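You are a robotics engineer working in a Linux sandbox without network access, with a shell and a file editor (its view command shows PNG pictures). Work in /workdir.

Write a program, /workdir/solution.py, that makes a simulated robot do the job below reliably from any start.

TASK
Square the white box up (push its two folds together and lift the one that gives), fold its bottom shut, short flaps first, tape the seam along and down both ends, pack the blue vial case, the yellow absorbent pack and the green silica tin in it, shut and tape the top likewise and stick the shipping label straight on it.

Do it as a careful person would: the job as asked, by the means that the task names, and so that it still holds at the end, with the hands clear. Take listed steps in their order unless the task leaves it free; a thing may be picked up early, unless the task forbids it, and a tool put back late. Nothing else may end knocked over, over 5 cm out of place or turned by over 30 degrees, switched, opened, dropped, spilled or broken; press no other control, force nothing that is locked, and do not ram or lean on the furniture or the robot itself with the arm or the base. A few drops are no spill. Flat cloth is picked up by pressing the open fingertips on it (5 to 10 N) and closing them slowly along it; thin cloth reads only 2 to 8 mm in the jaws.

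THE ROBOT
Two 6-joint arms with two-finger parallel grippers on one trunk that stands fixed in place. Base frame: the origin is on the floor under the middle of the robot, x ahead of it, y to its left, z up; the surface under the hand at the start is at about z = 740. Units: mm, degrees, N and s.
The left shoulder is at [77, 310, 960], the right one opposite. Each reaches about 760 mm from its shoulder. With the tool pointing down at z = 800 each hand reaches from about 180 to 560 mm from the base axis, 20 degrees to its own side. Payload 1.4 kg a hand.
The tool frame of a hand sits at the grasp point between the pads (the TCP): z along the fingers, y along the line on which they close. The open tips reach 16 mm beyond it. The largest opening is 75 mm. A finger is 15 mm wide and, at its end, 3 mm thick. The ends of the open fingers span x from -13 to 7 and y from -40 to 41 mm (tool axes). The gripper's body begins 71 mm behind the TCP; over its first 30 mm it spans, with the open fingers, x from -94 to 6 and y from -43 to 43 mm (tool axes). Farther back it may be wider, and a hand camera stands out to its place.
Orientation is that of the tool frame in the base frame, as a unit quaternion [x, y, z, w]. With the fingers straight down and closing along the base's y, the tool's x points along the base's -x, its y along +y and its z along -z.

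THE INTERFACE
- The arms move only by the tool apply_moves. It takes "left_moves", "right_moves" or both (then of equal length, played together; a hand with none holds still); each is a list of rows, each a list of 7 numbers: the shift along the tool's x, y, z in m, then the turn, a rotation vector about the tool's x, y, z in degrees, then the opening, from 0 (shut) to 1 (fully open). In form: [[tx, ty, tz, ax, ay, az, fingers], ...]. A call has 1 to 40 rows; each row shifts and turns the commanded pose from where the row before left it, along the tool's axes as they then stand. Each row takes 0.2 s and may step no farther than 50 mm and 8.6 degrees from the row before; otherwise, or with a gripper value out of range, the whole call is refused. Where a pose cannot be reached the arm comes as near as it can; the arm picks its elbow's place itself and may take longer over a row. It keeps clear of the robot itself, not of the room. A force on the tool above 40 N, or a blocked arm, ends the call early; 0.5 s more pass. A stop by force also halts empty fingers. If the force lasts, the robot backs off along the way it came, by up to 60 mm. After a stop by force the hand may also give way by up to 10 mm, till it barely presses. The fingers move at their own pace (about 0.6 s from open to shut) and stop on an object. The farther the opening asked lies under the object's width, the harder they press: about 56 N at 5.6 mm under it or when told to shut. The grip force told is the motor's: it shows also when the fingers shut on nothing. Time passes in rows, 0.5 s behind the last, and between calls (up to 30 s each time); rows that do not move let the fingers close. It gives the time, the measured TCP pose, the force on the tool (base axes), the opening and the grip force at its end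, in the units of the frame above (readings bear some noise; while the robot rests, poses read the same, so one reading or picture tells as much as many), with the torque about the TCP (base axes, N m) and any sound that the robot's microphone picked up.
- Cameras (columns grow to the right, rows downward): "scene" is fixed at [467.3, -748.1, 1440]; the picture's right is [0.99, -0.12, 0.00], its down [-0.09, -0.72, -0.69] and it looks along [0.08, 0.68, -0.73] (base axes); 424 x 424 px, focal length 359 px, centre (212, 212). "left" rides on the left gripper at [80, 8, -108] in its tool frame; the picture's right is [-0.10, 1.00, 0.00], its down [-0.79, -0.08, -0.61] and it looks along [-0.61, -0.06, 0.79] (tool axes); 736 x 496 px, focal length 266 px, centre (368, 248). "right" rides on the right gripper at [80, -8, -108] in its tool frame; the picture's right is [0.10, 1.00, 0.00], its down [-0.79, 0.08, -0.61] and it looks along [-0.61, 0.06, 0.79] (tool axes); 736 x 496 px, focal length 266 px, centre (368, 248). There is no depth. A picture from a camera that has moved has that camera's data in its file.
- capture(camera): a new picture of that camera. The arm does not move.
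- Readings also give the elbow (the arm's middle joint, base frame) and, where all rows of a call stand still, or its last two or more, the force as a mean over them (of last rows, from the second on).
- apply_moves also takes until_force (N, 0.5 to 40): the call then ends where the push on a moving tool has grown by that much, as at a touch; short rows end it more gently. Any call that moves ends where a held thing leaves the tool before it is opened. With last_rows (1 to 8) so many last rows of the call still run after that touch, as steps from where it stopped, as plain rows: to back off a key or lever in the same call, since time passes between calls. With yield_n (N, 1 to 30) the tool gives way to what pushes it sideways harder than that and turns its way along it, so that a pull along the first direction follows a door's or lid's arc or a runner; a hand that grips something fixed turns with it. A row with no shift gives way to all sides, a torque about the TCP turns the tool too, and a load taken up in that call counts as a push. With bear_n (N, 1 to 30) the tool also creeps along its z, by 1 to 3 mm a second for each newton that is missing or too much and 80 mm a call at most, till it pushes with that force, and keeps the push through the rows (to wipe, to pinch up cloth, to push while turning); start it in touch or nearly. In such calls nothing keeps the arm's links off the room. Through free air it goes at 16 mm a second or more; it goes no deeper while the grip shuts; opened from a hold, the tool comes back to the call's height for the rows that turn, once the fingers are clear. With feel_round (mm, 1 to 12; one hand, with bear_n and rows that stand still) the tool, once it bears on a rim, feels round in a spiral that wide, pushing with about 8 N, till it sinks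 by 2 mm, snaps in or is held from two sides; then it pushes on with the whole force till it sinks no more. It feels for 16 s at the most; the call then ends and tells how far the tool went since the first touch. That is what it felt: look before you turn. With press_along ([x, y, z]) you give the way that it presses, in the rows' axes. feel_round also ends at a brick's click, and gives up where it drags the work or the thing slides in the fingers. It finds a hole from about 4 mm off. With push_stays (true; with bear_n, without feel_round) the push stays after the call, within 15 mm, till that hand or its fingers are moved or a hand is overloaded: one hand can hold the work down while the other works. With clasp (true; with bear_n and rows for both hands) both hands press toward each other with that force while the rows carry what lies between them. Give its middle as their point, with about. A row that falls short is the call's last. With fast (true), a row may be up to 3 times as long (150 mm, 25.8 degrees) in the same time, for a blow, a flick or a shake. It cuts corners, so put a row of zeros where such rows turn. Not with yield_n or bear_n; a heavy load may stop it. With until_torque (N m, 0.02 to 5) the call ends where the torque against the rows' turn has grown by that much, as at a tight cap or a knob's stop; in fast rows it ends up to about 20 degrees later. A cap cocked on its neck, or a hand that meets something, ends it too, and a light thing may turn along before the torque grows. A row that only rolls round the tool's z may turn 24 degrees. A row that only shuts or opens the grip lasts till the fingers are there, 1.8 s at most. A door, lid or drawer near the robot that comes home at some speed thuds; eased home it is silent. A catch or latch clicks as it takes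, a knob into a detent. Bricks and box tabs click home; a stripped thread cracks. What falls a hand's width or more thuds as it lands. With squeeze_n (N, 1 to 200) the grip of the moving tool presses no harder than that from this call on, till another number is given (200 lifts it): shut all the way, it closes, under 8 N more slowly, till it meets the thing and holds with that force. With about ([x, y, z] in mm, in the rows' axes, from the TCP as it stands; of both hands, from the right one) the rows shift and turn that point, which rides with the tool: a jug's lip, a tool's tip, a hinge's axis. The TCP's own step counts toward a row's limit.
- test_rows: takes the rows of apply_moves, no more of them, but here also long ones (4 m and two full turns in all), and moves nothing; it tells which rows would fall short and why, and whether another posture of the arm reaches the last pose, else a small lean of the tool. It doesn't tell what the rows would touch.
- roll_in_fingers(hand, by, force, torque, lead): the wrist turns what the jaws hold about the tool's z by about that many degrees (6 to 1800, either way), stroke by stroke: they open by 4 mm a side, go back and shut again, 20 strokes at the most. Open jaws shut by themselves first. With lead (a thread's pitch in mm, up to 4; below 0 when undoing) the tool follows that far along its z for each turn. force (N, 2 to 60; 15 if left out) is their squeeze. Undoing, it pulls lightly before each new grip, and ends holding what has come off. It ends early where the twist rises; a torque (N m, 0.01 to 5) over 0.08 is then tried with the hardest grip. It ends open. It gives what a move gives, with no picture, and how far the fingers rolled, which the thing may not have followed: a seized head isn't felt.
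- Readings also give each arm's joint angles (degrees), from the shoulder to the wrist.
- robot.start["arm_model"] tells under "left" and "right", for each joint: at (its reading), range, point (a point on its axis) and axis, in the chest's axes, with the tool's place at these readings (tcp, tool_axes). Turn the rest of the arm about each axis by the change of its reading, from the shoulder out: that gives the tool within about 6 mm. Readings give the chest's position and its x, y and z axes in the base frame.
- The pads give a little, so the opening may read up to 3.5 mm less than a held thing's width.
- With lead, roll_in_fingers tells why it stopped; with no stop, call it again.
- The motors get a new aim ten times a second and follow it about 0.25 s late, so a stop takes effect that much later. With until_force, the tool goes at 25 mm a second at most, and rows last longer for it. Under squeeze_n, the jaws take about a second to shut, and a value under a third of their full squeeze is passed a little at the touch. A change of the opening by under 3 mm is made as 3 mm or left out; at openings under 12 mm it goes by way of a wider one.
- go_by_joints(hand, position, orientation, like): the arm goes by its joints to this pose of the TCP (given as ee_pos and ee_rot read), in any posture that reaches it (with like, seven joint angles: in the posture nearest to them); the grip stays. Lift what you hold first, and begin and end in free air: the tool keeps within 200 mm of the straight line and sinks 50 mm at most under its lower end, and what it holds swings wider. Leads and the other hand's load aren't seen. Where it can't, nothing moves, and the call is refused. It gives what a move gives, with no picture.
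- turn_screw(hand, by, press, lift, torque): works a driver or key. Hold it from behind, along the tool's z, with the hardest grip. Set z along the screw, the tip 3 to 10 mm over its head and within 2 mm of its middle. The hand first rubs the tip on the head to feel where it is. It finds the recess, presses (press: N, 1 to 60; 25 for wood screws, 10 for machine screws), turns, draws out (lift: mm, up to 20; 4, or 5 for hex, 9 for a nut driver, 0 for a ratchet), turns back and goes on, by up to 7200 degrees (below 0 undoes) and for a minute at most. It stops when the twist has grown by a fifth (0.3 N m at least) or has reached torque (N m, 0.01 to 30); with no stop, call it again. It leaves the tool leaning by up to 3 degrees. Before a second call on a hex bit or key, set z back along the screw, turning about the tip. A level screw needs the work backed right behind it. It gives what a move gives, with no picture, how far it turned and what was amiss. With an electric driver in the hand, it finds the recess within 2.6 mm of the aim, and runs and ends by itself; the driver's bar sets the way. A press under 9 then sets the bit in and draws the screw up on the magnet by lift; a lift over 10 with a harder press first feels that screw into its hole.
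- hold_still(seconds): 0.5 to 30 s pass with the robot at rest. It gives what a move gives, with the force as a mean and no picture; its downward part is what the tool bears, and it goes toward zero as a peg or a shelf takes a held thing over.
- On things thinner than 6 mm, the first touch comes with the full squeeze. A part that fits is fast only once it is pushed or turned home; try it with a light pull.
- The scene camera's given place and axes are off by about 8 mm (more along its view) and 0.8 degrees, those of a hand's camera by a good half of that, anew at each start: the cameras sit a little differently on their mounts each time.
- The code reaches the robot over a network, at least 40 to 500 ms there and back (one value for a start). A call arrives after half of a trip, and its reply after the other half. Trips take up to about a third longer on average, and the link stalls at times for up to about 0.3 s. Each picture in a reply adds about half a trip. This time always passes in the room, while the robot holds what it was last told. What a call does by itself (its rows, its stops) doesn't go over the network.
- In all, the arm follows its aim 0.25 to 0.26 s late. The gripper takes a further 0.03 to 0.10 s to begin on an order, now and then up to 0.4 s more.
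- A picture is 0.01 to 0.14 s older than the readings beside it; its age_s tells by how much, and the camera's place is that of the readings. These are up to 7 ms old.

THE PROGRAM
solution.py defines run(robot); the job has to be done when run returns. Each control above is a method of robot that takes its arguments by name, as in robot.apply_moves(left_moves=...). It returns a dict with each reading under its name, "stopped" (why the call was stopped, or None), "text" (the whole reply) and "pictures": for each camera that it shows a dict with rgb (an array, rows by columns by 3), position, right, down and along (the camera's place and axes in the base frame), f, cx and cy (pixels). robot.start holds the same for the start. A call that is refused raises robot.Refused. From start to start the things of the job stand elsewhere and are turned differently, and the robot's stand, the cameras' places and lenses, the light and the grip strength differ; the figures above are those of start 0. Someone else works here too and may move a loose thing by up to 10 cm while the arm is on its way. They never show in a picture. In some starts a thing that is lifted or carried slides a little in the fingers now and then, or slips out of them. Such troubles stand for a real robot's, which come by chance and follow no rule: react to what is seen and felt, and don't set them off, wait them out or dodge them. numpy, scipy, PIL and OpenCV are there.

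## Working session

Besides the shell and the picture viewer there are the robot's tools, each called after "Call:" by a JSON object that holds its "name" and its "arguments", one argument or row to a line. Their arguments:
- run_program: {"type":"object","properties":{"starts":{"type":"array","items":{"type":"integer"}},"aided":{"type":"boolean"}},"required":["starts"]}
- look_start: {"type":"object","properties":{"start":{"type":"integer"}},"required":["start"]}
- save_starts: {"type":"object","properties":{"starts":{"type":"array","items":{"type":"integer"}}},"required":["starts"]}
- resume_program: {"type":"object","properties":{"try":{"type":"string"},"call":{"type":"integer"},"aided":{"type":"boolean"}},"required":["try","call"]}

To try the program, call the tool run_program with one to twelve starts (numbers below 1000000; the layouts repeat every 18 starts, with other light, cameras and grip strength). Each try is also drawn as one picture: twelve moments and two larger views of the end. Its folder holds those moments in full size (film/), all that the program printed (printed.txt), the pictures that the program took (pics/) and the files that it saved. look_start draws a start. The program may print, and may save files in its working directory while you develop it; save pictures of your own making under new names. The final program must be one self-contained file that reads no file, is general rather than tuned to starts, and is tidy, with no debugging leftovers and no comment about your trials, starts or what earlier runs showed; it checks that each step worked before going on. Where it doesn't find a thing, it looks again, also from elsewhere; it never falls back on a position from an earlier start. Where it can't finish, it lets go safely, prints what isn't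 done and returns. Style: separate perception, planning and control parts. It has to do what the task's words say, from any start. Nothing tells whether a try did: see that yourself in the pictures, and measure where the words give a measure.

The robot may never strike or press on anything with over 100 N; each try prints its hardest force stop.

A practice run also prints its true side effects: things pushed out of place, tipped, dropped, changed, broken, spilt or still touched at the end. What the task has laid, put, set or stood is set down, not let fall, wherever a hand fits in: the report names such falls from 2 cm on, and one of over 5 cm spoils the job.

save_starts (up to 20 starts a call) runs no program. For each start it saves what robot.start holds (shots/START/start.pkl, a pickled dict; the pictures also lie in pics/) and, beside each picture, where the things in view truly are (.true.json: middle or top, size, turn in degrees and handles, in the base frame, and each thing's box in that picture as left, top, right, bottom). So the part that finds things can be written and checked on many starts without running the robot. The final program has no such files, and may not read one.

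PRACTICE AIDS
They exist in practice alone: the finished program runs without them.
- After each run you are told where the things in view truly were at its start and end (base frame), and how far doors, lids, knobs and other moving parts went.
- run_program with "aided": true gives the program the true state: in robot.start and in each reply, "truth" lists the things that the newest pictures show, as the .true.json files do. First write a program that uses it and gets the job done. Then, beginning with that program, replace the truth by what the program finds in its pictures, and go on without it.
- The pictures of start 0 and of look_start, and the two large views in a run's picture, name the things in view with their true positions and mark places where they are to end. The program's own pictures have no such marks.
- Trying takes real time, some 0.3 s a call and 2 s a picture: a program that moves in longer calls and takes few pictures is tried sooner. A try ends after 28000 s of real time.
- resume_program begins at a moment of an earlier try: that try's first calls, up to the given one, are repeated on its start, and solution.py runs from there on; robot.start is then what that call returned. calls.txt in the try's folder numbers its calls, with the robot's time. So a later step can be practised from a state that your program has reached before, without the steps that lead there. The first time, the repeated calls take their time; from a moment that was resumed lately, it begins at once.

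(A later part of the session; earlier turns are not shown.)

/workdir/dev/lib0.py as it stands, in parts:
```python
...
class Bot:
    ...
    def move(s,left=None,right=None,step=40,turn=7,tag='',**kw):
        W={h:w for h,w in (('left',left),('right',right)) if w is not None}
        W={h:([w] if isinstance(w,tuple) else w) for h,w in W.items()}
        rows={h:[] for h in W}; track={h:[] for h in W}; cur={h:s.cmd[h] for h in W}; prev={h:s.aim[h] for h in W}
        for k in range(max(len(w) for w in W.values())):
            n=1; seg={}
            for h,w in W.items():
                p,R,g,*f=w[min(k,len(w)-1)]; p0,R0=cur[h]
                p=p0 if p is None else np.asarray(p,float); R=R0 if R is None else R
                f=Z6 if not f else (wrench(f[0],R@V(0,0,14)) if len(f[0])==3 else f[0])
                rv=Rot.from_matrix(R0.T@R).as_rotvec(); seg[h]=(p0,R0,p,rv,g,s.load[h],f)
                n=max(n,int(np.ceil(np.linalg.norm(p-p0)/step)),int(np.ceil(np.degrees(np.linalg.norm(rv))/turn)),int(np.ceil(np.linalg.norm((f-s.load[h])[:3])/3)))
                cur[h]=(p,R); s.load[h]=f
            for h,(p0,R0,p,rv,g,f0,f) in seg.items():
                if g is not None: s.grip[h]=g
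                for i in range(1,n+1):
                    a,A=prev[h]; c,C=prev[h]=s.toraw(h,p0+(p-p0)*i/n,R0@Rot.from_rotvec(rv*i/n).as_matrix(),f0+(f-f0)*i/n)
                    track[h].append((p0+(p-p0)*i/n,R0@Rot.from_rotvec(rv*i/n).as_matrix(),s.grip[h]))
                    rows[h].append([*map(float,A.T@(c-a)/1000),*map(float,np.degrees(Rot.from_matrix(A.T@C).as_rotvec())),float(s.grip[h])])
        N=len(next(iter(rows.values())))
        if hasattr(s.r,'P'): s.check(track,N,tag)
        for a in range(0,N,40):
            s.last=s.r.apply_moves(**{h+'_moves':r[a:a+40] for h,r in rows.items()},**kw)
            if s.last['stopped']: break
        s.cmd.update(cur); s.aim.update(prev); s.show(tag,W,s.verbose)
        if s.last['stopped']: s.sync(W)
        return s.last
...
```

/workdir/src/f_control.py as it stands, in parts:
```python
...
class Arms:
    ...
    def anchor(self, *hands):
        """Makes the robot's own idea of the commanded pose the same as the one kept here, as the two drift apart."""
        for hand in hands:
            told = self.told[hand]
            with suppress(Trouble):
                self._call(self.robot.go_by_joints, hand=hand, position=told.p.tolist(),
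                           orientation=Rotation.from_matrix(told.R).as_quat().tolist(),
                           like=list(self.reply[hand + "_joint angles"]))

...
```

View /workdir/v/a.png

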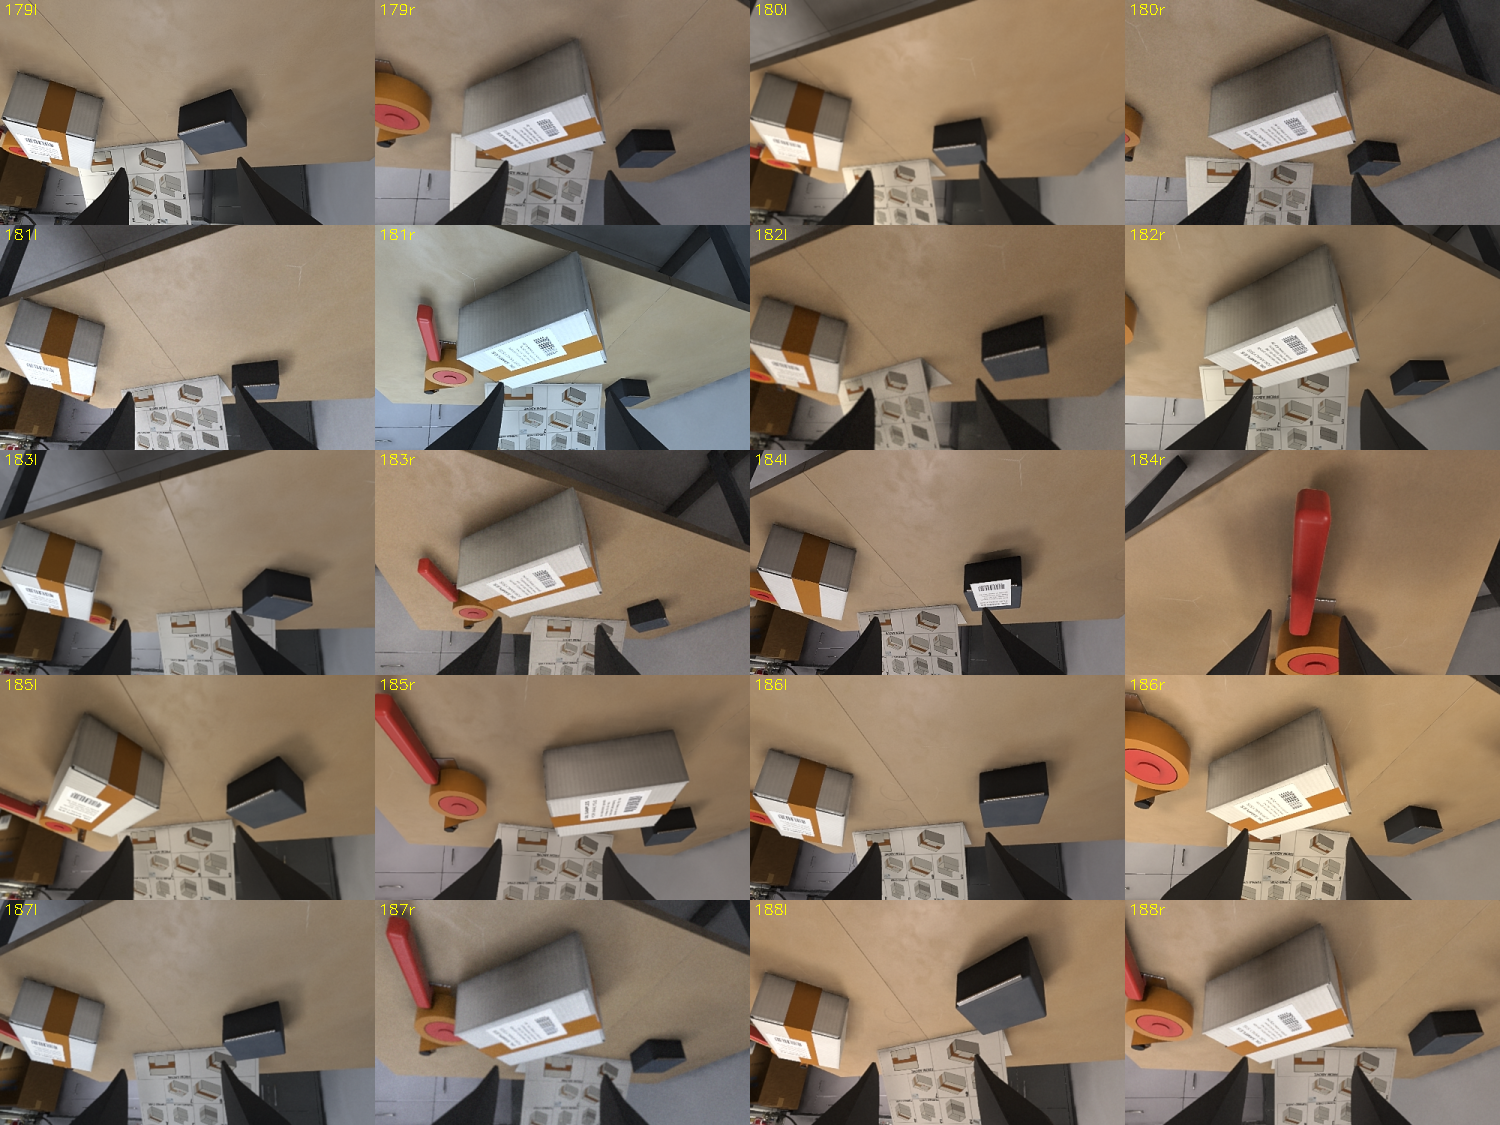

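View /workdir/runs/164_start184/film.png

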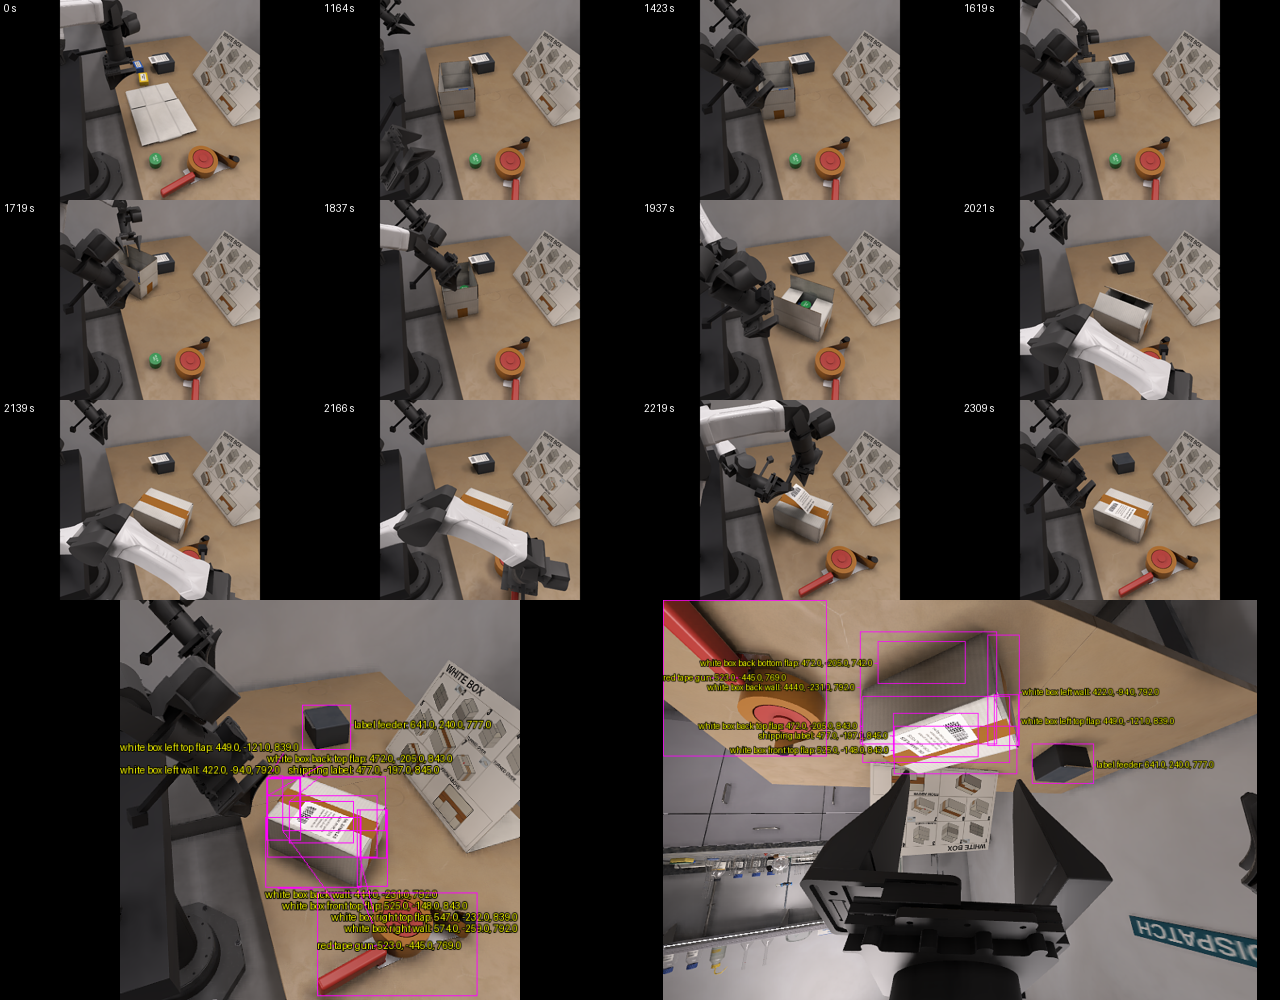

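```bash
cd /workdir && ls runs/164_start184/film; awk '$2>1130 && $2<1330' runs/164_start184/calls.txt | tr '\n' ';' | sed 's/apply_moves/M/g; s/capture/C/g; s/go_by_joints/J/g'; echo; cat src/g_job.py
```

```text
00_0s.png
01_1164s.png
02_1423s.png
03_1619s.png
04_1719s.png
05_1837s.png
06_1937s.png
07_2021s.png
08_2139s.png
09_2166s.png
10_2219s.png
11_2309s.png
487 1131.6 s C;488 1132.2 s C;489 1132.8 s C;490 1134.0 s M;491 1134.4 s C;492 1135.0 s C;493 1135.6 s C;494 1138.7 s M;495 1139.1 s C;496 1139.7 s C;497 1140.3 s C;498 1146.8 s M;499 1147.2 s C;500 1147.8 s C;501 1148.3 s C;502 1152.3 s M;503 1152.7 s C;504 1153.3 s C;505 1154.0 s C;506 1158.8 s M;507 1159.1 s C;508 1159.7 s C;509 1160.2 s C;510 1162.7 s M;511 1163.1 s C;512 1163.7 s C;513 1164.4 s C;514 1198.1 s M;515 1199.1 s J;516 1200.3 s J;517 1200.6 s C;518 1201.2 s C;519 1201.8 s C;520 1203.6 s M;521 1205.3 s M;522 1205.7 s C;523 1206.3 s C;524 1209.8 s M;525 1210.8 s J;526 1212.0 s J;527 1213.1 s J;528 1214.4 s M;529 1217.3 s M;530 1218.6 s M;531 1221.6 s M;532 1226.1 s M;533 1226.6 s C;534 1227.1 s C;535 1227.7 s C;536 1229.6 s C;537 1230.3 s C;538 1230.8 s C;539 1232.0 s M;540 1232.4 s C;541 1233.0 s C;542 1233.5 s C;543 1236.7 s M;544 1237.1 s C;545 1237.6 s C;546 1238.2 s C;547 1244.8 s M;548 1245.2 s C;549 1245.8 s C;550 1246.5 s C;551 1250.5 s M;552 1250.9 s C;553 1251.4 s C;554 1252.0 s C;555 1256.7 s M;556 1257.1 s C;557 1257.7 s C;558 1258.4 s C;559 1261.1 s M;560 1261.5 s C;561 1262.1 s C;562 1262.7 s C;563 1295.9 s M;564 1297.0 s J;565 1298.1 s J;566 1298.4 s C;567 1299.0 s C;568 1299.5 s C;569 1301.3 s M;570 1302.9 s M;571 1303.3 s C;572 1303.8 s C;573 1307.3 s M;574 1308.4 s J;575 1309.6 s J;576 1310.8 s J;577 1312.0 s M;578 1314.9 s M;579 1316.3 s M;580 1319.2 s M;581 1323.2 s M;582 1323.6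 s C;583 1324.1 s C;584 1324.7 s C;585 1326.6 s C;586 1327.3 s C;587 1327.9 s C;588 1329.2 s M;589 1329.6 s C;


# ======================================================================================
# The job
# ======================================================================================

# Postures of the left arm from which its camera sees the table; the right arm mirrors them.
SURVEY = ((-29, -42, 145, 18, 24, -59), (-53, -42, 149, 23, -53, 20), (-25, 15, 95, 50, 0, -25),
          (14, 10, 95, 58, 0, 0), (16, 10, 104, 29, 63, 99), (-55, -15, 111, 70, -19, 95),
          (30, 30, 103, 62, 60, -81), (-10, -25, 125, 45, 10, 0))
LOOKOUTS = (SURVEY[7], SURVEY[0], SURVEY[1], SURVEY[3], (25, -48, 135, 60, -4, -102), (63, -35, 140, 62, 37, -94))
UNKNOWN_TABLE = [block((900, 0, 790), (1280, 2000, 100)), block((900, 0, 900), (520, 2000, 400))]


class Worker:
    """Looks, makes room, and picks things up and puts them down."""

    def __init__(self, robot):
        self.arms = Arms(robot)
        self.eyes = Eyes(robot, self.arms)
        self.bench = Bench()
        self.things = self.bench.things
        self.homes = {}
        self.movable = set(ITEM_SIZE)

    @property
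    def free_hands(self):
        return [hand for hand in HANDS if not self.arms.load[hand]]

    def named(self, names):
        return [self.things[name] for name in names]

    def travel(self, **goals):
        self.arms.travel([*self.bench.blocks(), self.bench.table, *self.bench.floor], **goals)

    def planner(self, *things):
        return Planner(self.bench, self.arms.offsets, *things)

    def survey(self):
        self.arms.anchor(*HANDS)
        views, readings = [], []
        for posture in SURVEY:
            self.arms.travel(TRUNK + UNKNOWN_TABLE, **postured(posture, HANDS))
            views += self.eyes.look(*(CAMERAS if posture in LOOKOUTS[::2] else HANDS))
            readings += [self.arms.readings(hand) for hand in HANDS]
        self.eyes.calibrate(views, readings, self.bench)
        for name in (FLAT, *LOOSE):
            if name not in self.things:
                self.see(name)

    def lookouts(self):
        """Gives the views from where the hands are, and then those from one place after another."""
        yield self.eyes.look()
        for posture in LOOKOUTS:
            self.travel(**postured(posture, self.free_hands))
            yield self.eyes.look()

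    def glance(self, name, views, *states):
        """Looks for a thing in some views, and tells whether it was found."""
        self.bench.review(views, name)
        return self.bench.find(name, views, states)

    def seek(self, name, *states):
        return any(self.glance(name, views, *states) for views in accumulate(self.lookouts()))

    def see(self, name, *states):
        if not self.seek(name, *states):
            if name in ITEM_SIZE:
                self.things.pop(name, None)
            raise Trouble(f"the {name} is not to be seen")
        return self.things[name]

    def take_stock(self):
        """Finds all the loose things anew, in the views from every lookout together."""
        views = [view for views in self.lookouts() for view in views]
        for name in LOOSE:
            if name in self.things:
                self.bench.find(name, views)

    def moved_in(self, look):
        """The names of the things that a look shows to have left their places."""
        before = dict(self.things)
        look()
        return [name for name, thing in self.things.items() if has_moved(before[name], thing)]

    def check_unmoved(self, look):
        moved = self.moved_in(look)
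        if moved:
            raise Trouble(f"the {moved[0]} has been moved")

    def taped_share(self, points):
        """The share of some points on the box at which tape is seen."""
        for views in self.lookouts():
            share = share_coloured(points, "taped card", views, self.bench.blocks())
            if share is not None:
                return share
        raise Trouble("the work is not to be seen")

    def make_room(self, recipe, name, *also):
        """Moves what has to be moved for a recipe, and gives it with all its values settled."""
        content_with = BEARABLE if self.things[name].is_limp else AMPLE
        for _ in range(7):
            things = self.named((name, *also))
            plan = self.planner(*things).plan(recipe, () if things[-1].is_perched else self.movable, content_with)
            if plan.in_the_way:
                self.set_aside(plan.in_the_way[0], plan.script.sweep)
            elif plan.place:
                with suppress(NoRoom):
                    self.shift(name, plan.place)
                content_with = max(content_with, BEARABLE - 1)
            else:
                return recipe.given(**plan.values)
            recipe = recipe.like(plan.values)
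        raise NoRoom(f"no room can be made to work on the {name}")

    def prepare(self, recipe, *names):
        """Takes the hands to the first pose of a recipe, and gives it settled for the things as seen from there."""
        for _ in range(4):
            settled = self.make_room(recipe, *names)
            self.travel(**settled(*self.named(names))["ready"][0].aims)
            self.arms.anchor(*HANDS)
            if not self.moved_in(partial(self.see, names[-1])):
                self.travel(**settled(*self.named(names))["ready"][0].aims)
                return settled
        raise Trouble("things do not stay where they are")

    def script(self, recipe, *names):
        return self.prepare(recipe, *names)(*self.named(names))

    def shift(self, name, goal):
        thing = self.things[name]
        recipe = carrying if thing.is_limp else dragging if name == FLAT or thing.lean > 30 else shifting
        script = self.script(recipe.given(goal=goal), name)
        self.arms.follow(script["take"], 5, squeeze=25)
        self.arms.follow(script["shift"], 7, 2)
        self.bench.put(self.things[name].at(goal))
        self.arms.follow(script["leave"])
        self.see(name)

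    def pick_up(self, name, hand, script):
        thing = self.things[name]
        self.arms.follow(script["near"], 10)
        self.check_unmoved(lambda: self.glance(name, self.eyes.look(hand, "scene")))
        self.arms.follow(script["take"], 10)
        self.arms.grip(thing.holding.squeeze, **{hand: 0.0})
        if not self.grips(hand, thing):
            raise Trouble(f"the {name} is not in the fingers")
        self.homes.setdefault(name, thing.place)
        self.arms.load[hand] = Load(thing, script.grasp)
        del self.things[name]
        self.arms.follow(script["lift"], 10)
        self.check_hold(hand)

    def grips(self, hand, thing):
        return abs(self.arms.width(hand) - thing.holding.width) < 7

    def check_hold(self, hand):
        thing = self.arms.load[hand].thing
        if not self.grips(hand, thing):
            raise Trouble(f"the {thing.name} has slipped from the fingers")

    def put_down(self, hand, place):
        """Sets what a hand carries down from just above a place, and lets go of it."""
        thing, grasp = self.arms.load[hand]
        self.arms.move(5, **{hand: place @ grasp})
        self.arms.load[hand] = None
        self.bench.put(thing.at(place))
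        self.arms.grip(**{hand: thing.holding.opening})
        self.arms.move(12, **{hand: (place @ grasp).backed(75)})

    def move_thing(self, name, hand, script):
        self.pick_up(name, hand, script)
        self.arms.follow(script["carry"], 20, 5)
        self.check_unmoved(lambda: self.bench.review(self.eyes.look(hand, "scene")))
        self.put_down(hand, script.result.place)
        self.see(name)

    def set_aside(self, name, sweep):
        """Moves an item out of the way of a sweep, or at least to where it can be gripped."""
        item, hand = self.things[name], nearer_hand(self.things[name])
        self.movable.discard(name)
        try:
            spot = self.planner(item).free_spot(hand, sweep)
            self.move_thing(name, hand, self.script(setting_aside.given(hand=hand, spot=spot), name))
        except NoRoom:
            script = self.script(drawing_in.given(hand=nearer_hand(self.things[name])), name)
            self.bench.put(script.result)
            self.arms.follow(script["draw"], 5)
            self.see(name)
        finally:
            self.movable.add(name)

    def put_back(self, hand):
        """Sets what a hand carries down where it was taken from."""
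        thing, grasp = self.arms.load[hand]
        self.arms.move(**{hand: self.arms.aim[hand]})
        self.travel(**{**REST, hand: (thing.place @ grasp).raised(60)})
        self.check_hold(hand)
        self.put_down(hand, thing.place)

    def let_go(self):
        """Frees both hands after a mishap and takes them to rest."""
        self.arms.relax(*HANDS)
        for hand in HANDS:
            if self.arms.load[hand] and not self.grips(hand, self.arms.load[hand].thing):
                self.arms.load[hand] = None
        for hand in self.free_hands:
            with suppress(Trouble):
                self.arms.withdraw(hand)
        for hand in HANDS:
            if self.arms.load[hand] and self.arms.load[hand].thing.name != LABEL:
                self.put_back(hand)
        self.travel(**REST)


def postured(posture, hands):
    return {hand: Aim(tool_at(hand, mirrored(hand, posture)), 1.0) for hand in hands}


def has_moved(before, after, by=16, turned_by=8):
    distance, angle = before.place.apart(after.place)
    return distance > by or before.on_side != after.on_side or not before.is_round and angle > turned_by


def nearer_hand(thing):
    return "left" if thing.place.p[1] > 0 else "right"


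ATTEMPTS = 9


class Job(Worker):
    """The steps of the task. Each can be taken up again from the state in which a mishap has left it."""

    def __init__(self, robot):
        super().__init__(robot)
        self.packed = {}

    def steps(self):
        return [("find the things", self.survey),
                ("square the box up", self.square_up),
                ("stand the box on end", self.stand_up),
                ("fold the bottom's short flaps in", self.fold_short),
                ("shut and tape the bottom", self.shut_and_tape),
                ("turn the box over", self.turn_over),
                *((f"pack the {name}", partial(self.pack, name)) for name in STOWAGE),
                ("fold the top's short flaps in", self.fold_short),
                ("shut and tape the top", self.shut_and_tape),
                ("put the tape gun back", self.return_gun),
                ("stick the label on", self.stick_label)]

    def persist(self, step):
        for attempt in range(ATTEMPTS):
            try:
                if attempt and self.things:
                    self.recover()
                    if attempt > 1:
                        self.take_stock()
                return step()
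            except Trouble as trouble:
                print(f"A try failed, as {trouble}.")
        raise Trouble(f"{ATTEMPTS} tries in a row failed")

    def recover(self):
        """Frees the hands and finds out how the box stands and where things that were lost now are."""
        self.let_go()
        if FLAT in self.things and not self.seek(FLAT):
            self.bench.put(Carton(BOX, self.things.pop(FLAT).place @ lying(30), tip=90.0, lean=60.0))
        if BOX in self.things and self.see(BOX, *self.box.upsets).lean > 80:
            self.bench.put(flattened(self.things.pop(BOX)))
        if GUN not in self.things:
            self.see(GUN)
        for name in set(ITEM_SIZE) - set(self.things) - set(self.packed):
            if self.seek(name) and BOX in self.things:
                if self.box.surrounds(self.things[name]):
                    self.packed[name] = self.things.pop(name)

    @property
    def box(self):
        return self.things[BOX]

    def change_box(self, **changes):
        self.bench.put(replace(self.box, **changes))

    def tip_of(self, hand):
        return self.arms.tool(hand) @ self.arms.aim[hand].at

    def span(self):
        return self.tip_of("left") - self.tip_of("right")

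    def lift_fold(self):
        """Brings the fold of the flat box half way up, and gives the script by which that goes on.

        The finger seeks its height: too high it slips over the fold, and too low the folds come no closer.
        """
        recipe = self.prepare(opening.given(height=UPPER_LAYER), FLAT)
        flat, height, highest = self.things[FLAT], UPPER_LAYER + 2, np.inf
        self.arms.follow(recipe(flat)["sound"], 4)
        table = self.tip_of("right")[2]
        for _ in range(8):
            script = recipe(flat, height=height)
            self.arms.follow(script["take"], 4)
            too_low_by, span = UPPER_LAYER - (self.tip_of("right")[2] - table), self.span()
            if self.arms.pushing("right") @ unit(span) < 5:
                self.arms.move(8, left=script["take"][0].aims["left"], right=script["ready"][0].aims["right"])
                height, highest = height - 3, height - 1.5
                continue
            if too_low_by < 1 or height > highest - 2:
                self.arms.follow(script["lift"], 5)
                closer = np.linalg.norm(span) - np.linalg.norm(self.span())
                if closer > 35:
                    raise Trouble("the fold has slipped off the finger")
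                if closer > 9:
                    self.things.pop(FLAT)
                    return script
                self.arms.follow(script["lift"][-2:2:-1] + script["take"][-1:], 5)
                highest += 1
            self.arms.follow(script["take"][-2::-1], 5)
            height = min(height + max(too_low_by, 1.2), highest - 1)
        raise Trouble("the fold does not give")

    def square_up(self):
        if FLAT in self.things:
            script = self.lift_fold()
        elif self.box.lean > 30:
            script = self.script(reopening, BOX)
            self.arms.follow(script["sound"][:1] + script["take"] + script.get("lift", []), 4)
        else:
            return
        self.bench.put(script.result)
        self.arms.follow(script["raise"] + script["clear"], 5)
        self.travel(left=script["above"][0].aims["left"])
        self.arms.follow(script["press"], 6)
        if self.arms.miss("left")[2] < -11:
            raise Trouble("the top of the box has not come up")
        self.arms.follow(script["draw"], 6)
        self.travel(**REST)
        if self.see(BOX, *self.box.upsets[2:]).lean > 30:
            raise Trouble("the box has sprung back too far")

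    def stand_up(self):
        self.square_up()
        if self.box.tip == 0:
            return
        recipe = self.prepare(standing_up, BOX)
        script = recipe(self.box, sole=12)
        self.arms.follow(script["take"], 8)
        self.arms.grip(25, left=0.0, right=0.0)
        self.arms.follow(script["turn"], 8, 2.5)
        self.arms.follow(script["rest"], 3)
        hanging = self.arms.borne()
        for sole in np.arange(8, -6, -1.5):
            script = recipe(self.box, sole=sole)
            self.arms.follow(script["rest"], 3)
            if self.arms.borne() - hanging > 7:
                break
        self.arms.grip(3, left=0.0, right=0.0)
        self.arms.follow(script["swing"], 3)
        before = self.box
        self.bench.put(script.result)
        self.arms.grip(left=0.5, right=0.5)
        self.arms.follow(script["leave"], 10)
        if self.see(BOX, before).tip != 0:
            raise Trouble("the box has not stood up")

    def lay_down(self):
        script, before = self.script(laying_down, BOX), self.box
        self.arms.follow(script["take"], 4)
        self.arms.follow(script["turn"], 6)
        self.bench.put(script.result)
        self.arms.follow(script["leave"], 4)
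        if self.see(BOX, before).tip != 90:
            raise Trouble("the box has not lain down")

    def turn_over(self):
        if not self.box.bottom_shut:
            self.change_box(tip=180.0, lean=0.0, flaps=UPRIGHT, bottom_shut=True)
        if self.box.tip == 180:
            self.lay_down()
        self.stand_up()

    def bend(self, recipe, hand, flap):
        script = self.script(recipe.given(hand=hand, flap=flap), BOX)
        self.bench.put(script.result)
        self.arms.follow(script["take"], 10)
        self.arms.follow(script["bend"], 6, 4, squeeze=25)
        self.arms.follow(script["leave"], 12)

    def least_folded(self, flaps):
        """The smallest angle by which some flaps are seen to be folded in, once the hands are out of the way."""
        self.change_box(in_doubt=flaps)
        self.travel(**REST)
        self.see(BOX)
        return min(self.box.flaps[flap] for flap in flaps)

    def push_flaps(self, recipe):
        script = self.script(recipe, BOX)
        self.change_box(in_doubt=script.result.in_doubt)
        self.arms.follow(script["fold"], 6, 4)
        self.bench.put(script.result)
        self.arms.follow(script["leave"], 10, 4)
        return self.least_folded(script.result.in_doubt)

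    def bend_short(self):
        for hand, flap in zip(HANDS, SHORT_FLAPS):
            if self.box.flaps[flap] < 10:
                self.bend(bending_short, hand, flap)
        return self.least_folded(SHORT_FLAPS)

    def fold_short(self):
        """The long flaps on which the box has stood may lean in and catch the short ones; they are then splayed."""
        self.make_room(folding_short, BOX)
        if self.bend_short() < 7 and self.box.bottom_shut:
            for flap in LONG_FLAPS:
                self.bend(splaying, "left", flap)
            if self.bend_short() < 7:
                raise Trouble("a short flap is caught behind a long one")
        if self.push_flaps(folding_short) < 70:
            raise Trouble("a short flap has sprung back too far")
        self.bench.put(self.box.folded(90, *SHORT_FLAPS))

    def fold_long(self):
        for flap in LONG_FLAPS:
            if self.box.flaps[flap] < 20:
                self.bend(bending_long, "left", flap)
        if self.push_flaps(folding_long) < 36:
            raise Trouble("a long flap has sprung back too far")

    def shut_and_tape(self):
        if GUN not in self.homes:
            self.park_gun()
        if self.box.flaps != SHUT:
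            self.make_room(taping.given(grasp=WORKING_GRASP), BOX, GUN)
            if min(self.box.flaps[2:]) < 36:
                self.fold_long()
                self.make_room(taping.given(grasp=WORKING_GRASP), BOX, GUN)
            self.pick_up(GUN, "right", self.script_for_gun(taking_gun))
            self.check_gun()
            self.tape()
            self.put_back("right")
            self.see(GUN)
        box = self.see(BOX).frame
        if self.taped_share(box @ SEAM) < 0.8 or self.taped_share(box @ TAIL) < 0.5:
            self.bench.put(self.box.expected(65, *LONG_FLAPS))
            raise Trouble("the tape does not cover the seam")

    def park_gun(self):
        """Where the gun cannot be gripped, it is first slid nearer."""
        for _ in range(4):
            try:
                return self.move_thing(GUN, "right", self.script(parking_gun, GUN))
            except NoRoom:
                self.haul_gun()
        raise NoRoom("there is no room to grip the tape gun")

    def haul_gun(self):
        script = self.script(hauling_gun, GUN)
        self.homes.setdefault(GUN, self.things[GUN].place)
        self.arms.follow(script["take"], 5)
        self.arms.grip(30, right=0.0)
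        if self.arms.width("right") < 15:
            raise Trouble("the fingers have missed the boss of the tape gun")
        self.arms.follow(script["haul"], 5)
        self.bench.put(script.result)
        self.arms.follow(script["leave"], 8)
        self.see(GUN)

    def script_for_gun(self, recipe, *beside):
        try:
            return self.script(recipe, *beside, GUN)
        except NoRoom:
            self.park_gun()
            return self.script(recipe, *beside, GUN)

    def check_gun(self):
        hub = self.arms.tool("right") @ self.arms.load["right"].grasp.inverse @ Frame(HUB)
        if self.arms.width("right") > HOLDING[GUN].width + 2 or slide_in_jaws(hub, *self.eyes.look("right")) > 8:
            raise Trouble("the tape gun has slid in the fingers")

    def check_box(self, views):
        before = self.box
        if not self.bench.find(BOX, views) or has_moved(before, self.box):
            raise Trouble("the box has been moved")

    def true_grasp(self):
        """The grasp of the gun, corrected across the seam by how the left hand's camera sees its tape."""
        grasp = self.arms.load["right"].grasp
        view = self.eyes.look("left", hiding=["left"])
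        self.check_box(view + self.eyes.look("scene"))
        held = self.arms.aim["right"].tool @ grasp.inverse
        off = fit_across(LOOSE_TAPE.at(held), held.R[:, 2], view, self.box.model.blocks)
        if off is None:
            raise Trouble("the tape is not to be seen in the gun")
        return grasp.shifted(-off * UP)

    def tape(self):
        gun, grasp = self.arms.load["right"]
        plan = self.planner(self.box, gun).plan(taping.given(grasp=grasp).here())
        self.travel(**plan.script["ready"][0].aims)
        self.check_gun()
        recipe = taping.given(grasp=self.true_grasp()).like(plan.values).here()
        recipe = recipe.given(**self.planner(self.box, gun).plan(recipe).values)
        self.change_box(in_doubt=LONG_FLAPS)
        self.start_tape(partial(recipe, self.box, gun))
        self.finish_tape(partial(recipe, crept(self.box, self.eyes.look("scene"), self.bench.blocks(BOX)), gun))
        self.change_box(flaps=SHUT, in_doubt=())

    def start_tape(self, script_of):
        """Runs the tape up the first end wall and far enough along the seam to hold the flaps, and changes the hold."""
        script = script_of()
        self.arms.follow(script["ready"], 8)
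        self.arms.follow(script["hold"], 4)
        self.arms.follow(script["wall"] + script["corner"], 4)
        if "rip" not in self.arms.heard:
            raise Trouble("the tape has not taken hold on the end wall")
        self.arms.follow(script["start"], 4)
        for clearance in (24, 38, None):
            if self.arms.lag("right") < 45:
                break
            if not clearance:
                raise Trouble("the roller is caught on the edge of the box")
            self.arms.follow(script_of(clearance=clearance)["corner"] + script["start"], 4)
        self.arms.follow(script["let go"], 8)
        swap = script["swap"][0]
        self.arms.travel(self.bench.blocks(BOX) + swap.worked.blocks, left=swap.aims["left"])
        self.arms.follow(script["brace"], 8)

    def finish_tape(self, script_of):
        """Runs the tape along the rest of the seam and down the second end wall, and cuts it off."""
        script = script_of()
        self.arms.follow(script["finish"] + script["down"], 4)
        for clearance in (24, 38):
            if self.arms.lag("right") > 35:
                script = script_of(clearance=clearance)
                self.arms.follow(script["down"], 4)
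        self.arms.follow(script["cut"], 4)
        self.arms.follow(script["leave"], 8)

    def return_gun(self):
        home = self.things[GUN].at(self.homes[GUN])
        if has_moved(home, self.things[GUN]):
            self.move_thing(GUN, "right", self.script_for_gun(returning_gun.given(home=home.place), BOX))
        if has_moved(home, self.things[GUN], 30, 15):
            raise Trouble("the tape gun is not back in its place")

    def prepare_packing(self, name):
        """An item that cannot be gripped in a way that suits the box is first laid elsewhere."""
        base = self.packed[CASE].size[2] if name == TIN else 0
        for _ in range(3):
            try:
                return self.prepare(packing.given(hand=nearer_hand(self.things[name]), base=base), BOX, name)
            except NoRoom:
                self.set_aside(name, bulk(self.box.model))
        raise NoRoom(f"there is no room to pack the {name}")

    def carry_in(self, name):
        recipe = self.prepare_packing(name)
        item, hand = self.things[name], recipe.values["hand"]
        script = recipe(self.box, item)
        self.pick_up(name, hand, script)
        self.travel(**{hand: script["above"][0].aims[hand]._replace(grip=0.0)})
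        self.check_hold(hand)
        self.check_box(self.eyes.look())
        script = recipe(self.box, item)
        way_in = [pose.aims[hand]._replace(grip=0.0) for pose in script["above"] + script["lower"]]
        self.arms.move(10, **{hand: way_in[:-1]})
        self.arms.move(5, **{hand: way_in[-1]})
        self.arms.load[hand], self.packed[name] = None, item
        self.arms.grip(**{hand: script["leave"][0].aims[hand].grip})
        self.arms.follow(script["leave"], 12)

    def pack(self, name):
        if name in self.things:
            self.carry_in(name)
        view = self.eyes.look(self.prepare(peering, BOX).values["hand"])
        if (share_coloured(self.box.frame @ INSIDE, MODELS[name].colours[0], view, ()) or 0) < 0.005:
            self.packed.pop(name, None)
            raise Trouble(f"the {name} is not to be seen in the box")
        self.packed.setdefault(name, Item(name, self.box.place))

    def peel_label(self):
        recipe = self.make_room(peeling, FEEDER)
        self.make_room(labelling.given(grasp=recipe(self.things[FEEDER]).grasp), BOX)
        script = self.script(peeling.like(recipe.values).given(flipped=recipe.values["flipped"]), FEEDER)
        feeder = self.things[FEEDER].place
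        self.arms.follow(script["take"], 5)
        self.arms.grip(left=0.0)
        if self.arms.width("left") > 1.5:
            raise Trouble("the fingers have caught the feeder's edge")
        self.arms.follow(script["peel"], 5)
        if (share_coloured(feeder @ LABEL_BED, "pale", self.eyes.look("left"), ()) or 0) > 0.35:
            raise Trouble("the label has not come off the feeder")
        self.bench.put(Thing(BARE_FEEDER, self.things.pop(FEEDER).place))
        self.arms.load["left"] = Load(Thing(LABEL, feeder), script.grasp)

    def lay_label(self):
        script = self.script(labelling.given(grasp=self.arms.load["left"].grasp).here(), BOX)
        self.arms.load["left"] = None
        self.arms.follow(script["lay"], 4)
        self.arms.follow(script["press"], 6)
        self.arms.follow(script["let go"], 4)
        self.travel(**script["away"][0].aims)
        self.arms.follow(script["dab"], 14)
        self.travel(**REST)

    def stick_label(self):
        if FEEDER in self.things:
            self.peel_label()
        if self.arms.load["left"]:
            self.lay_label()
        box = self.see(BOX).frame
        if all(self.taped_share(box @ (UNDER_LABEL * vec(1, half, 1))) > 0.15 for half in (-1, 1)):
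            raise Trouble("the label is not where it should be on the box")


def run(robot):
    job = Job(robot)
    steps = job.steps()
    try:
        while steps:
            job.persist(steps[0][1])
            steps.pop(0)
    except Exception as failure:
        print(f"Giving up, as {failure}. Not done: " + "; ".join(what for what, _ in steps) + ".")
        for tidy in (job.let_go, job.return_gun) if job.homes.get(GUN) else (job.let_go,):
            with suppress(Exception):
                tidy()
    else:
        print("The box is packed, taped and labelled.")
```

```bash
cd /workdir && cat src/f_control.py; grep -n "def shifting" -A48 src/e_planning3.py; grep -n "def carrying" -A30 src/e_planning3.py
```

```text
# ======================================================================================
# Control
# ======================================================================================

# What a hand carries: the thing as it lay, and the tool's frame in that of the thing.
Load = namedtuple("Load", "thing grasp")


class Arms:
    """Moves both arms by true poses of their tools, allowing for their soft, offset joints."""

    def __init__(self, robot):
        self.robot, self.reply = robot, robot.start
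        self.offsets = {hand: np.zeros(6) for hand in HANDS}
        self.load, self.heard = dict.fromkeys(HANDS), ""
        self.aim = {hand: Aim(self.tool(hand), 1.0) for hand in HANDS}
        self.told = {hand: tool_at(hand, self.readings(hand)) for hand in HANDS}

    # --- readings ---

    def readings(self, hand):
        j, side = self.reply[hand + "_joint angles"], -SIDE[hand]
        return vec(side * j[0], j[1], j[3], j[4], side * (j[5] - 90), side * j[6])

    def joints(self, hand):
        return self.readings(hand) + self.offsets[hand]

    def tool(self, hand):
        return tool_at(hand, self.joints(hand))

    def width(self, hand):
        return self.reply[hand + "_grip_width"]

    def miss(self, hand):
        """Where the working point of a hand is, seen from its aim."""
        aim = self.aim[hand]
        return self.tool(hand) @ aim.at - aim.tool @ aim.at

    def lag(self, hand):
        return np.linalg.norm(self.miss(hand))

    def borne(self):
        """The upward force on both hands together, as the motors tell it."""
        return sum(self.reply[hand + "_force"][2] for hand in HANDS)

    def pushing(self, hand, at=FINGERTIP):
        """The force that the hand exerts, judged by how far its joints give."""
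        give = np.radians(joints_at(hand, self.told[hand]) - self.readings(hand))
        trust = 1 / vec(1.2, 1.2, 1.2, 0.1, 0.1, 0.08)
        levers = jacobian(hand, self.joints(hand), self.tool(hand) @ at).T
        return np.linalg.lstsq(levers * trust[:, None], JOINT_STIFFNESS * give * trust, rcond=None)[0]

    def shape(self, hand, q=None, grip=None):
        q = self.joints(hand) if q is None else q
        shape = arm_shape(hand, q, self.width(hand) / FULL_OPENING if grip is None else grip)
        if self.load[hand]:
            thing, grasp = self.load[hand]
            shape = balls(shape, carried(tool_at(hand, q) @ grasp.inverse, bulk(thing.form)))
        return shape

    def shape_and_shadow(self, hand, q, grip):
        """The arm's shape, with a ball on the floor under the middle of what it carries."""
        shape = self.shape(hand, q, grip)
        if self.load[hand]:
            shape = balls(shape, ((tool_at(hand, q) @ self.load[hand].grasp.inverse).p * vec(1, 1, 0), 15))
        return shape

    def recalibrate(self, offsets):
        self.offsets = offsets
        for hand in HANDS:
            q = joints_at(hand, self.told[hand]) + offsets[hand]
            self.aim[hand] = Aim(tool_at(hand, q), self.aim[hand].grip)

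    def anchor(self, *hands):
        """Makes the robot's own idea of the commanded pose the same as the one kept here, as the two drift apart."""
        for hand in hands:
            told = self.told[hand]
            with suppress(Trouble):
                self._call(self.robot.go_by_joints, hand=hand, position=told.p.tolist(),
                           orientation=Rotation.from_matrix(told.R).as_quat().tolist(),
                           like=list(self.reply[hand + "_joint angles"]))

    def relax(self, *hands):
        """Makes the hands aim for where they are, or for just short of it if that is at the end of their reach."""
        for hand in hands:
            told = eased(eased(self.joints(hand)) - self.offsets[hand])
            self.aim[hand] = Aim(tool_at(hand, told + self.offsets[hand]), self.aim[hand].grip)
            self.told[hand] = tool_at(hand, told)
        self.anchor(*hands)

    # --- moves ---

    def move(self, step=30.0, turn=6.0, squeeze=None, **ways):
        """Leads each named hand straight through its aims, in step with the other one."""
        ways = {hand: [as_aim(aim) for aim in (way if isinstance(way, list) else [way])]
                for hand, way in ways.items()}
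        tracks = {hand: [self.aim[hand]] for hand in ways}
        for k in range(max(map(len, ways.values()))):
            legs = {hand: (tracks[hand][-1], way[min(k, len(way) - 1)]) for hand, way in ways.items()}
            count = max(rows_needed(a, b, step, turn) for a, b in legs.values())
            for hand, (a, b) in legs.items():
                tracks[hand] += [between(a, b, (i + 1) / count) for i in range(count)]
        self._play({hand: track[1:] for hand, track in tracks.items()}, {"squeeze_n": squeeze} if squeeze else {})

    def follow(self, poses, step=6.0, turn=3.0, squeeze=None):
        """Goes through the poses of a script."""
        ways = {hand: [self.aim[hand]] for hand in HANDS if any(hand in pose.aims for pose in poses)}
        for pose, (hand, way) in product(poses, ways.items()):
            way.append(pose.aims.get(hand, way[-1]))
        self.move(step, turn, squeeze, **{hand: way[1:] for hand, way in ways.items()})

    def grip(self, squeeze=200, **grips):
        self.move(squeeze=squeeze, **{hand: [self.aim[hand]._replace(grip=grip)] * 2
                                      for hand, grip in grips.items()})

    def withdraw(self, hand):
        """Lets go of whatever is in the fingers, and draws the hand back as far as its joints allow."""
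        self.grip(**{hand: min(self.width(hand) + 14, FULL_OPENING) / FULL_OPENING})
        tool = self.aim[hand].tool
        for away in (tool.backed(80), tool.backed(40).raised(40), tool.raised(50), tool.backed(30)):
            if joint_margin(joints_at(hand, away)) > 3:
                self.move(8, **{hand: away})
                return

    def travel(self, blocks, **goals):
        """Takes each named hand to its aim through free air."""
        goals = {hand: as_aim(goal) for hand, goal in goals.items()}
        goals = {hand: between(self.aim[hand], goal, 1.0) for hand, goal in goals.items()}
        routes = self._routes(blocks, goals)
        for stage in [routes] if self._fit_together(routes, goals) else [[r] for r in routes]:
            self.move(45, 7.5, **{hand: self._aims_along(hand, way, goals[hand].grip, blocks) for hand, way in stage})

    def _aims_along(self, hand, way, grip, blocks):
        """The fingers keep their opening until there is room for the new one."""
        passed = [joints_at(hand, self.aim[hand].tool), *way][:len(way) - 1]
        cramped = list(takewhile(lambda q: gaps(self.shape(hand, q, grip), blocks).min() < TRAVEL_GAP / 2, passed))
        return [Aim(tool_at(hand, q), None if k < len(cramped) else grip) for k, q in enumerate(way)]

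    def _routes(self, blocks, goals):
        """The ways of the hands, in an order in which they can be gone one after the other."""
        failure = None
        for order in (list(goals), list(goals)[::-1])[:len(goals)]:
            at, routes = {hand: joints_at(hand, self.aim[hand].tool) for hand in HANDS}, []
            try:
                for hand in order:
                    goal, other = joints_at(hand, goals[hand].tool), OTHER[hand]
                    if joint_margin(goal) < 0:
                        raise Trouble(f"the {hand} hand cannot reach its goal")
                    shape_at = partial(self.shape_and_shadow, hand, grip=goals[hand].grip)
                    route = Route(hand, self.offsets[hand], shape_at, blocks,
                                  guarded(other, at[other], self.shape(other, at[other])), at[hand], goal)
                    if route.ends[1][1] < -3:
                        raise Trouble(f"the {hand} hand has no room at its goal")
                    way = route.find()
                    routes.append((hand, np.vstack([joint_line(a, b, 6) for a, b in zip(way, way[1:])])))
                    at[hand] = goal
                return routes
            except Trouble as trouble:
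                failure = trouble
        raise failure

    def _fit_together(self, routes, goals):
        if len(routes) < 2:
            return True
        apart = []
        for k in range(max(len(way) for _, way in routes)):
            at = {hand: way[min(k, len(way) - 1)] for hand, way in routes}
            shapes = [guarded(hand, q, self.shape(hand, q, goals[hand].grip)) for hand, q in at.items()]
            apart.append(gap_between(*shapes))
        return min(apart) >= min(2 * TRAVEL_GAP, apart[0], apart[-1])

    def _command(self, hand, aim):
        """The pose to tell the robot for an aim."""
        burden = 0.0
        if self.load[hand]:
            thing, grasp = self.load[hand]
            burden = jacobian(hand, joints_at(hand, aim.tool), (aim.tool @ grasp.inverse).p)[2] * thing.holding.weight
        q = told_joints(hand, aim, self.offsets[hand], burden)
        if joint_margin(q) < 0:
            raise Trouble(f"the {hand} hand cannot reach {aim.tool.p.round()}")
        return tool_at(hand, q)

    def _play(self, tracks, options):
        commands = {hand: [self.told[hand]] + [self._command(hand, aim) for aim in track]
                    for hand, track in tracks.items()}
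        count, self.heard = len(next(iter(tracks.values()))), ""
        for first in range(0, count, 40):
            part = range(first, min(first + 40, count))
            rows = {hand + "_moves": [row(*commands[hand][k:k + 2], tracks[hand][k].grip) for k in part]
                    for hand in tracks}
            self._call(self.robot.apply_moves, **rows, **options)
            for hand in tracks:
                self.aim[hand], self.told[hand] = tracks[hand][part[-1]], commands[hand][part[-1] + 1]
            self.heard += str(self.reply.get("heard") or "")
            stopped = self.reply["stopped"]
            if stopped or "out of reach" in self.reply["text"]:
                self.relax(*tracks)
                raise Trouble(f"a move was stopped: {stopped}" if stopped else "an arm fell short of its aim")

    def _call(self, control, **arguments):
        try:
            self.reply = control(**arguments)
        except self.robot.Refused as refusal:
            raise Trouble(f"the robot refused a move: {refusal}") from refusal


def as_aim(goal):
    return goal if isinstance(goal, Aim) else Aim(goal)


def rows_needed(a, b, step, turn):
    distance, angle = a.tool.apart(b.tool)
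    return int(max(1, np.ceil(max(distance / step, angle / turn, np.linalg.norm(b.push - a.push) / 3))))


def between(a, b, share):
    return Aim(a.tool.toward(b.tool, share), a.grip if b.grip is None else b.grip,
               a.push + (b.push - a.push) * share, a.at + (b.at - a.at) * share)


def row(before, after, grip):
    change = before.inverse @ after
    return [*(change.p / 1000).tolist(), *turn_of(change.R).tolist(), float(grip)]
78:def shifting(carton, goal, left_toward, left_tilt, right_toward, right_tilt, left_roll, right_roll,
79-             follow, near, up, bow):
80-    """Two fingertips, one on each end wall, slide the box over the table."""
81-    lean = {SIDE["left"]: leaning(left_toward, left_tilt, left_toward + left_roll),
82-            SIDE["right"]: leaning(right_toward, right_tilt, right_toward + right_roll)}
83-
84-    def hold(place, gap, force=0, raised=0):
85-        middle = (carton.place.yaw + goal.yaw) / 2
86-        turn = rot_z(follow * (place.yaw - middle) + (middle - 90) / 2 - place.yaw)
87-        point = vec(0, near, carton.attitude.p[2] + up + raised) - X * up * sin(carton.lean) * sin(carton.tip)
88-        return both(lambda side: touch(place, point + X * side * (END_WALL + gap), turn @ lean[side], -side * X, force))
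89-
90-    script, beyond = Script(), past(carton.place, goal, 5, 2.5 * (carton.tip != 90))
91-    script.add("ready", carton.solid, **hold(carton.place, 28, raised=10))
92-    script.add("take", carton.solid, **hold(carton.place, 0))
93-    for place in (carton.place, *way(carton.place, beyond, bow)):
94-        script.add("shift", carton.at(place).solid, **hold(place, 0, 8))
95-    script.add("leave", **hold(beyond, 0))
96-    script.add("leave", carton.at(goal).solid, **hold(goal, 28, raised=10))
97-    return script
98-
99-
100-SLACK, UPPER_LAYER = 8.0, 10.2
101-
102-
103-@recipe(station=((450, 500, 560), (-260, -100, 100), (-25, 0, 25)),
104-        left_toward=(-115, -90, -50), left_tilt=(20, 28, 36), right_lean=(15, 18, 26), right_forward=(5, 14, 30),
105-        press_at=(45, 65, 90), press_toward=(-120, -70, 10), press_tilt=(10, 26, 42))
106-def opening(box, height, left_toward, left_tilt, right_lean, right_forward, press_at, press_toward, press_tilt):
107-    """One open finger of the right hand pushes its fold toward the other and carries it up.
108-
109-    The fold gives only if that finger is on the upper layer alone and the left hand's on the lower
110-    one. The left hand then draws the top well past square, so that it springs back to about square.
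111-    """
112-    start = 0 if box.name == FLAT else 90 - box.lean
113-    floor = flattened(box).place @ Frame(Y * SLACK)
114-
115-    def raised_to(angle):
116-        return Carton(BOX, floor @ lying(angle), tip=90, lean=90 - angle)
117-
118-    def along_wall(angle, force, onward=0):
119-        return floor.R @ rot_x(-angle) @ vec(0, force, onward)
120-
121-    def stop(force=0, down=6, back=0, raised=0):
122-        point = (0, 185 + back, raised + 6 * sin(left_tilt))
123-        return touch(floor, point, leaning(left_toward, left_tilt), -Y, force, down=down)
124-
125-    def finger(angle, gap, z, push=ZERO):
126-        R, tip = axes((tan(right_forward), tan(right_lean), -1), (-1, 0.15, 0)), vec(6, -FULL_OPENING / 2, 16)
218:def carrying(carton, goal, along, pitch, bow):
219-    """Both hands pinch the short flaps of a limp box, and so hold it square while they move it."""
220-    def add(name, box, grip, back=0):
221-        script.add(name, box.model if back else box.without(*SHORT_FLAPS), False, **{
222-            hand: Aim((box.hinge(flap, box.flaps[flap]) @ flap_grasp(flap, along, pitch, 22)).backed(back), grip)
223-            for hand, flap in zip(HANDS, SHORT_FLAPS)})
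224-
225-    script, moved = Script(), replace(carton, place=goal, lean=0.0)
226-    add("ready", carton, 0.6, 70)
227-    for grip in (0.6, 0.0):
228-        add("take", carton, grip)
229-    for place in (carton.place, *way(carton.place, goal, bow)):
230-        add("shift", moved.at(place.raised(8)), 0.0)
231-    for grip, back in ((0.0, 0), (0.5, 0), (0.5, 70)):
232-        add("leave", moved, grip, back)
233-    return script
234-
235-
236-def bending(carton, hand, flap, angle, along, pitch, deep, flipped, outward=0.0):
237-    """A hand pinches a flap and turns it about its hinge. Pushed instead, the light box would slide or shear."""
238-    grasp = flap_grasp(flap, along, pitch, deep, flipped)
239-    script, start, end = Script(), carton.flaps[flap], KEPT * angle
240-
241-    def add(name, angle, grip, back=0, **other):
242-        box = carton.folded(angle, flap)
243-        script.add(name, box.model if back else box.without(flap), False,
244-                   **{hand: Aim((box.hinge(flap, angle) @ grasp).backed(back), grip)}, **other)
245-
246-    add("ready", start, 0.6, 70, **{OTHER[hand]: resting(OTHER[hand], outward)})
247-    add("take", start, 0.6)
248-    for step in (*np.linspace(start, angle, 5), (angle + end) / 2, end):
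--
400:def carrying_grasp(tilt, flipped=False):
401-    return grasp_of((-99.5, HANDLE[1], 21), tilt, flipped)
402-
403-
404-def add_taking(script, thing, hand, grasp, lift, beside=None):
405-    """The run called rising is only checked: the thing must not come up under another, such as the label."""
406-    tool, opening, beside = thing.place @ grasp, thing.holding.opening, beside and padded(beside, 6)
407-    rise = min(lift, 55)
408-    script.add("ready", beside, False, **{hand: Aim(tool.backed(75), opening), OTHER[hand]: REST[OTHER[hand]]})
409-    script.add("near", beside, False, **{hand: Aim(tool.backed(45), opening)})
410-    script.add("take", beside, False, **{hand: Aim(tool, opening)})
411-    script.add("take", thing.model, **{hand: Aim(tool, opening)})
412-    script.add("rising", thing.at(thing.place.raised(rise)).model, **{hand: Aim(tool.raised(rise), opening)})
413-    script.add("lift", beside, False, **{hand: Aim(tool.raised(lift), 0.0)})
414-    script.grasp = grasp
415-
416-
417-def moving(thing, hand, grasp, goal, lift, beside=None):
418-    script = Script()
419-    add_taking(script, thing, hand, grasp, lift, beside)
420-    for place in way(thing.place.raised(lift), goal.raised(lift), count=8):
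421-        script.add("carry", beside, False, thing.at(place).model, **{hand: Aim(place @ grasp, 0.0)})
422-    for back in (0, 75):
423-        script.add("leave", beside, False, **{hand: Aim((goal @ grasp).backed(back), thing.holding.opening)})
424-    script.result = thing.at(goal)
425-    return script
426-
427-
428-def item_grasp(item, tilt, ahead, flipped, end, spin):
429-    if item.name == TIN:
430-        return grasp_of((0, 0, item.size[2] - 12), tilt, flipped, spin - item.place.yaw if item.is_round else end)
```

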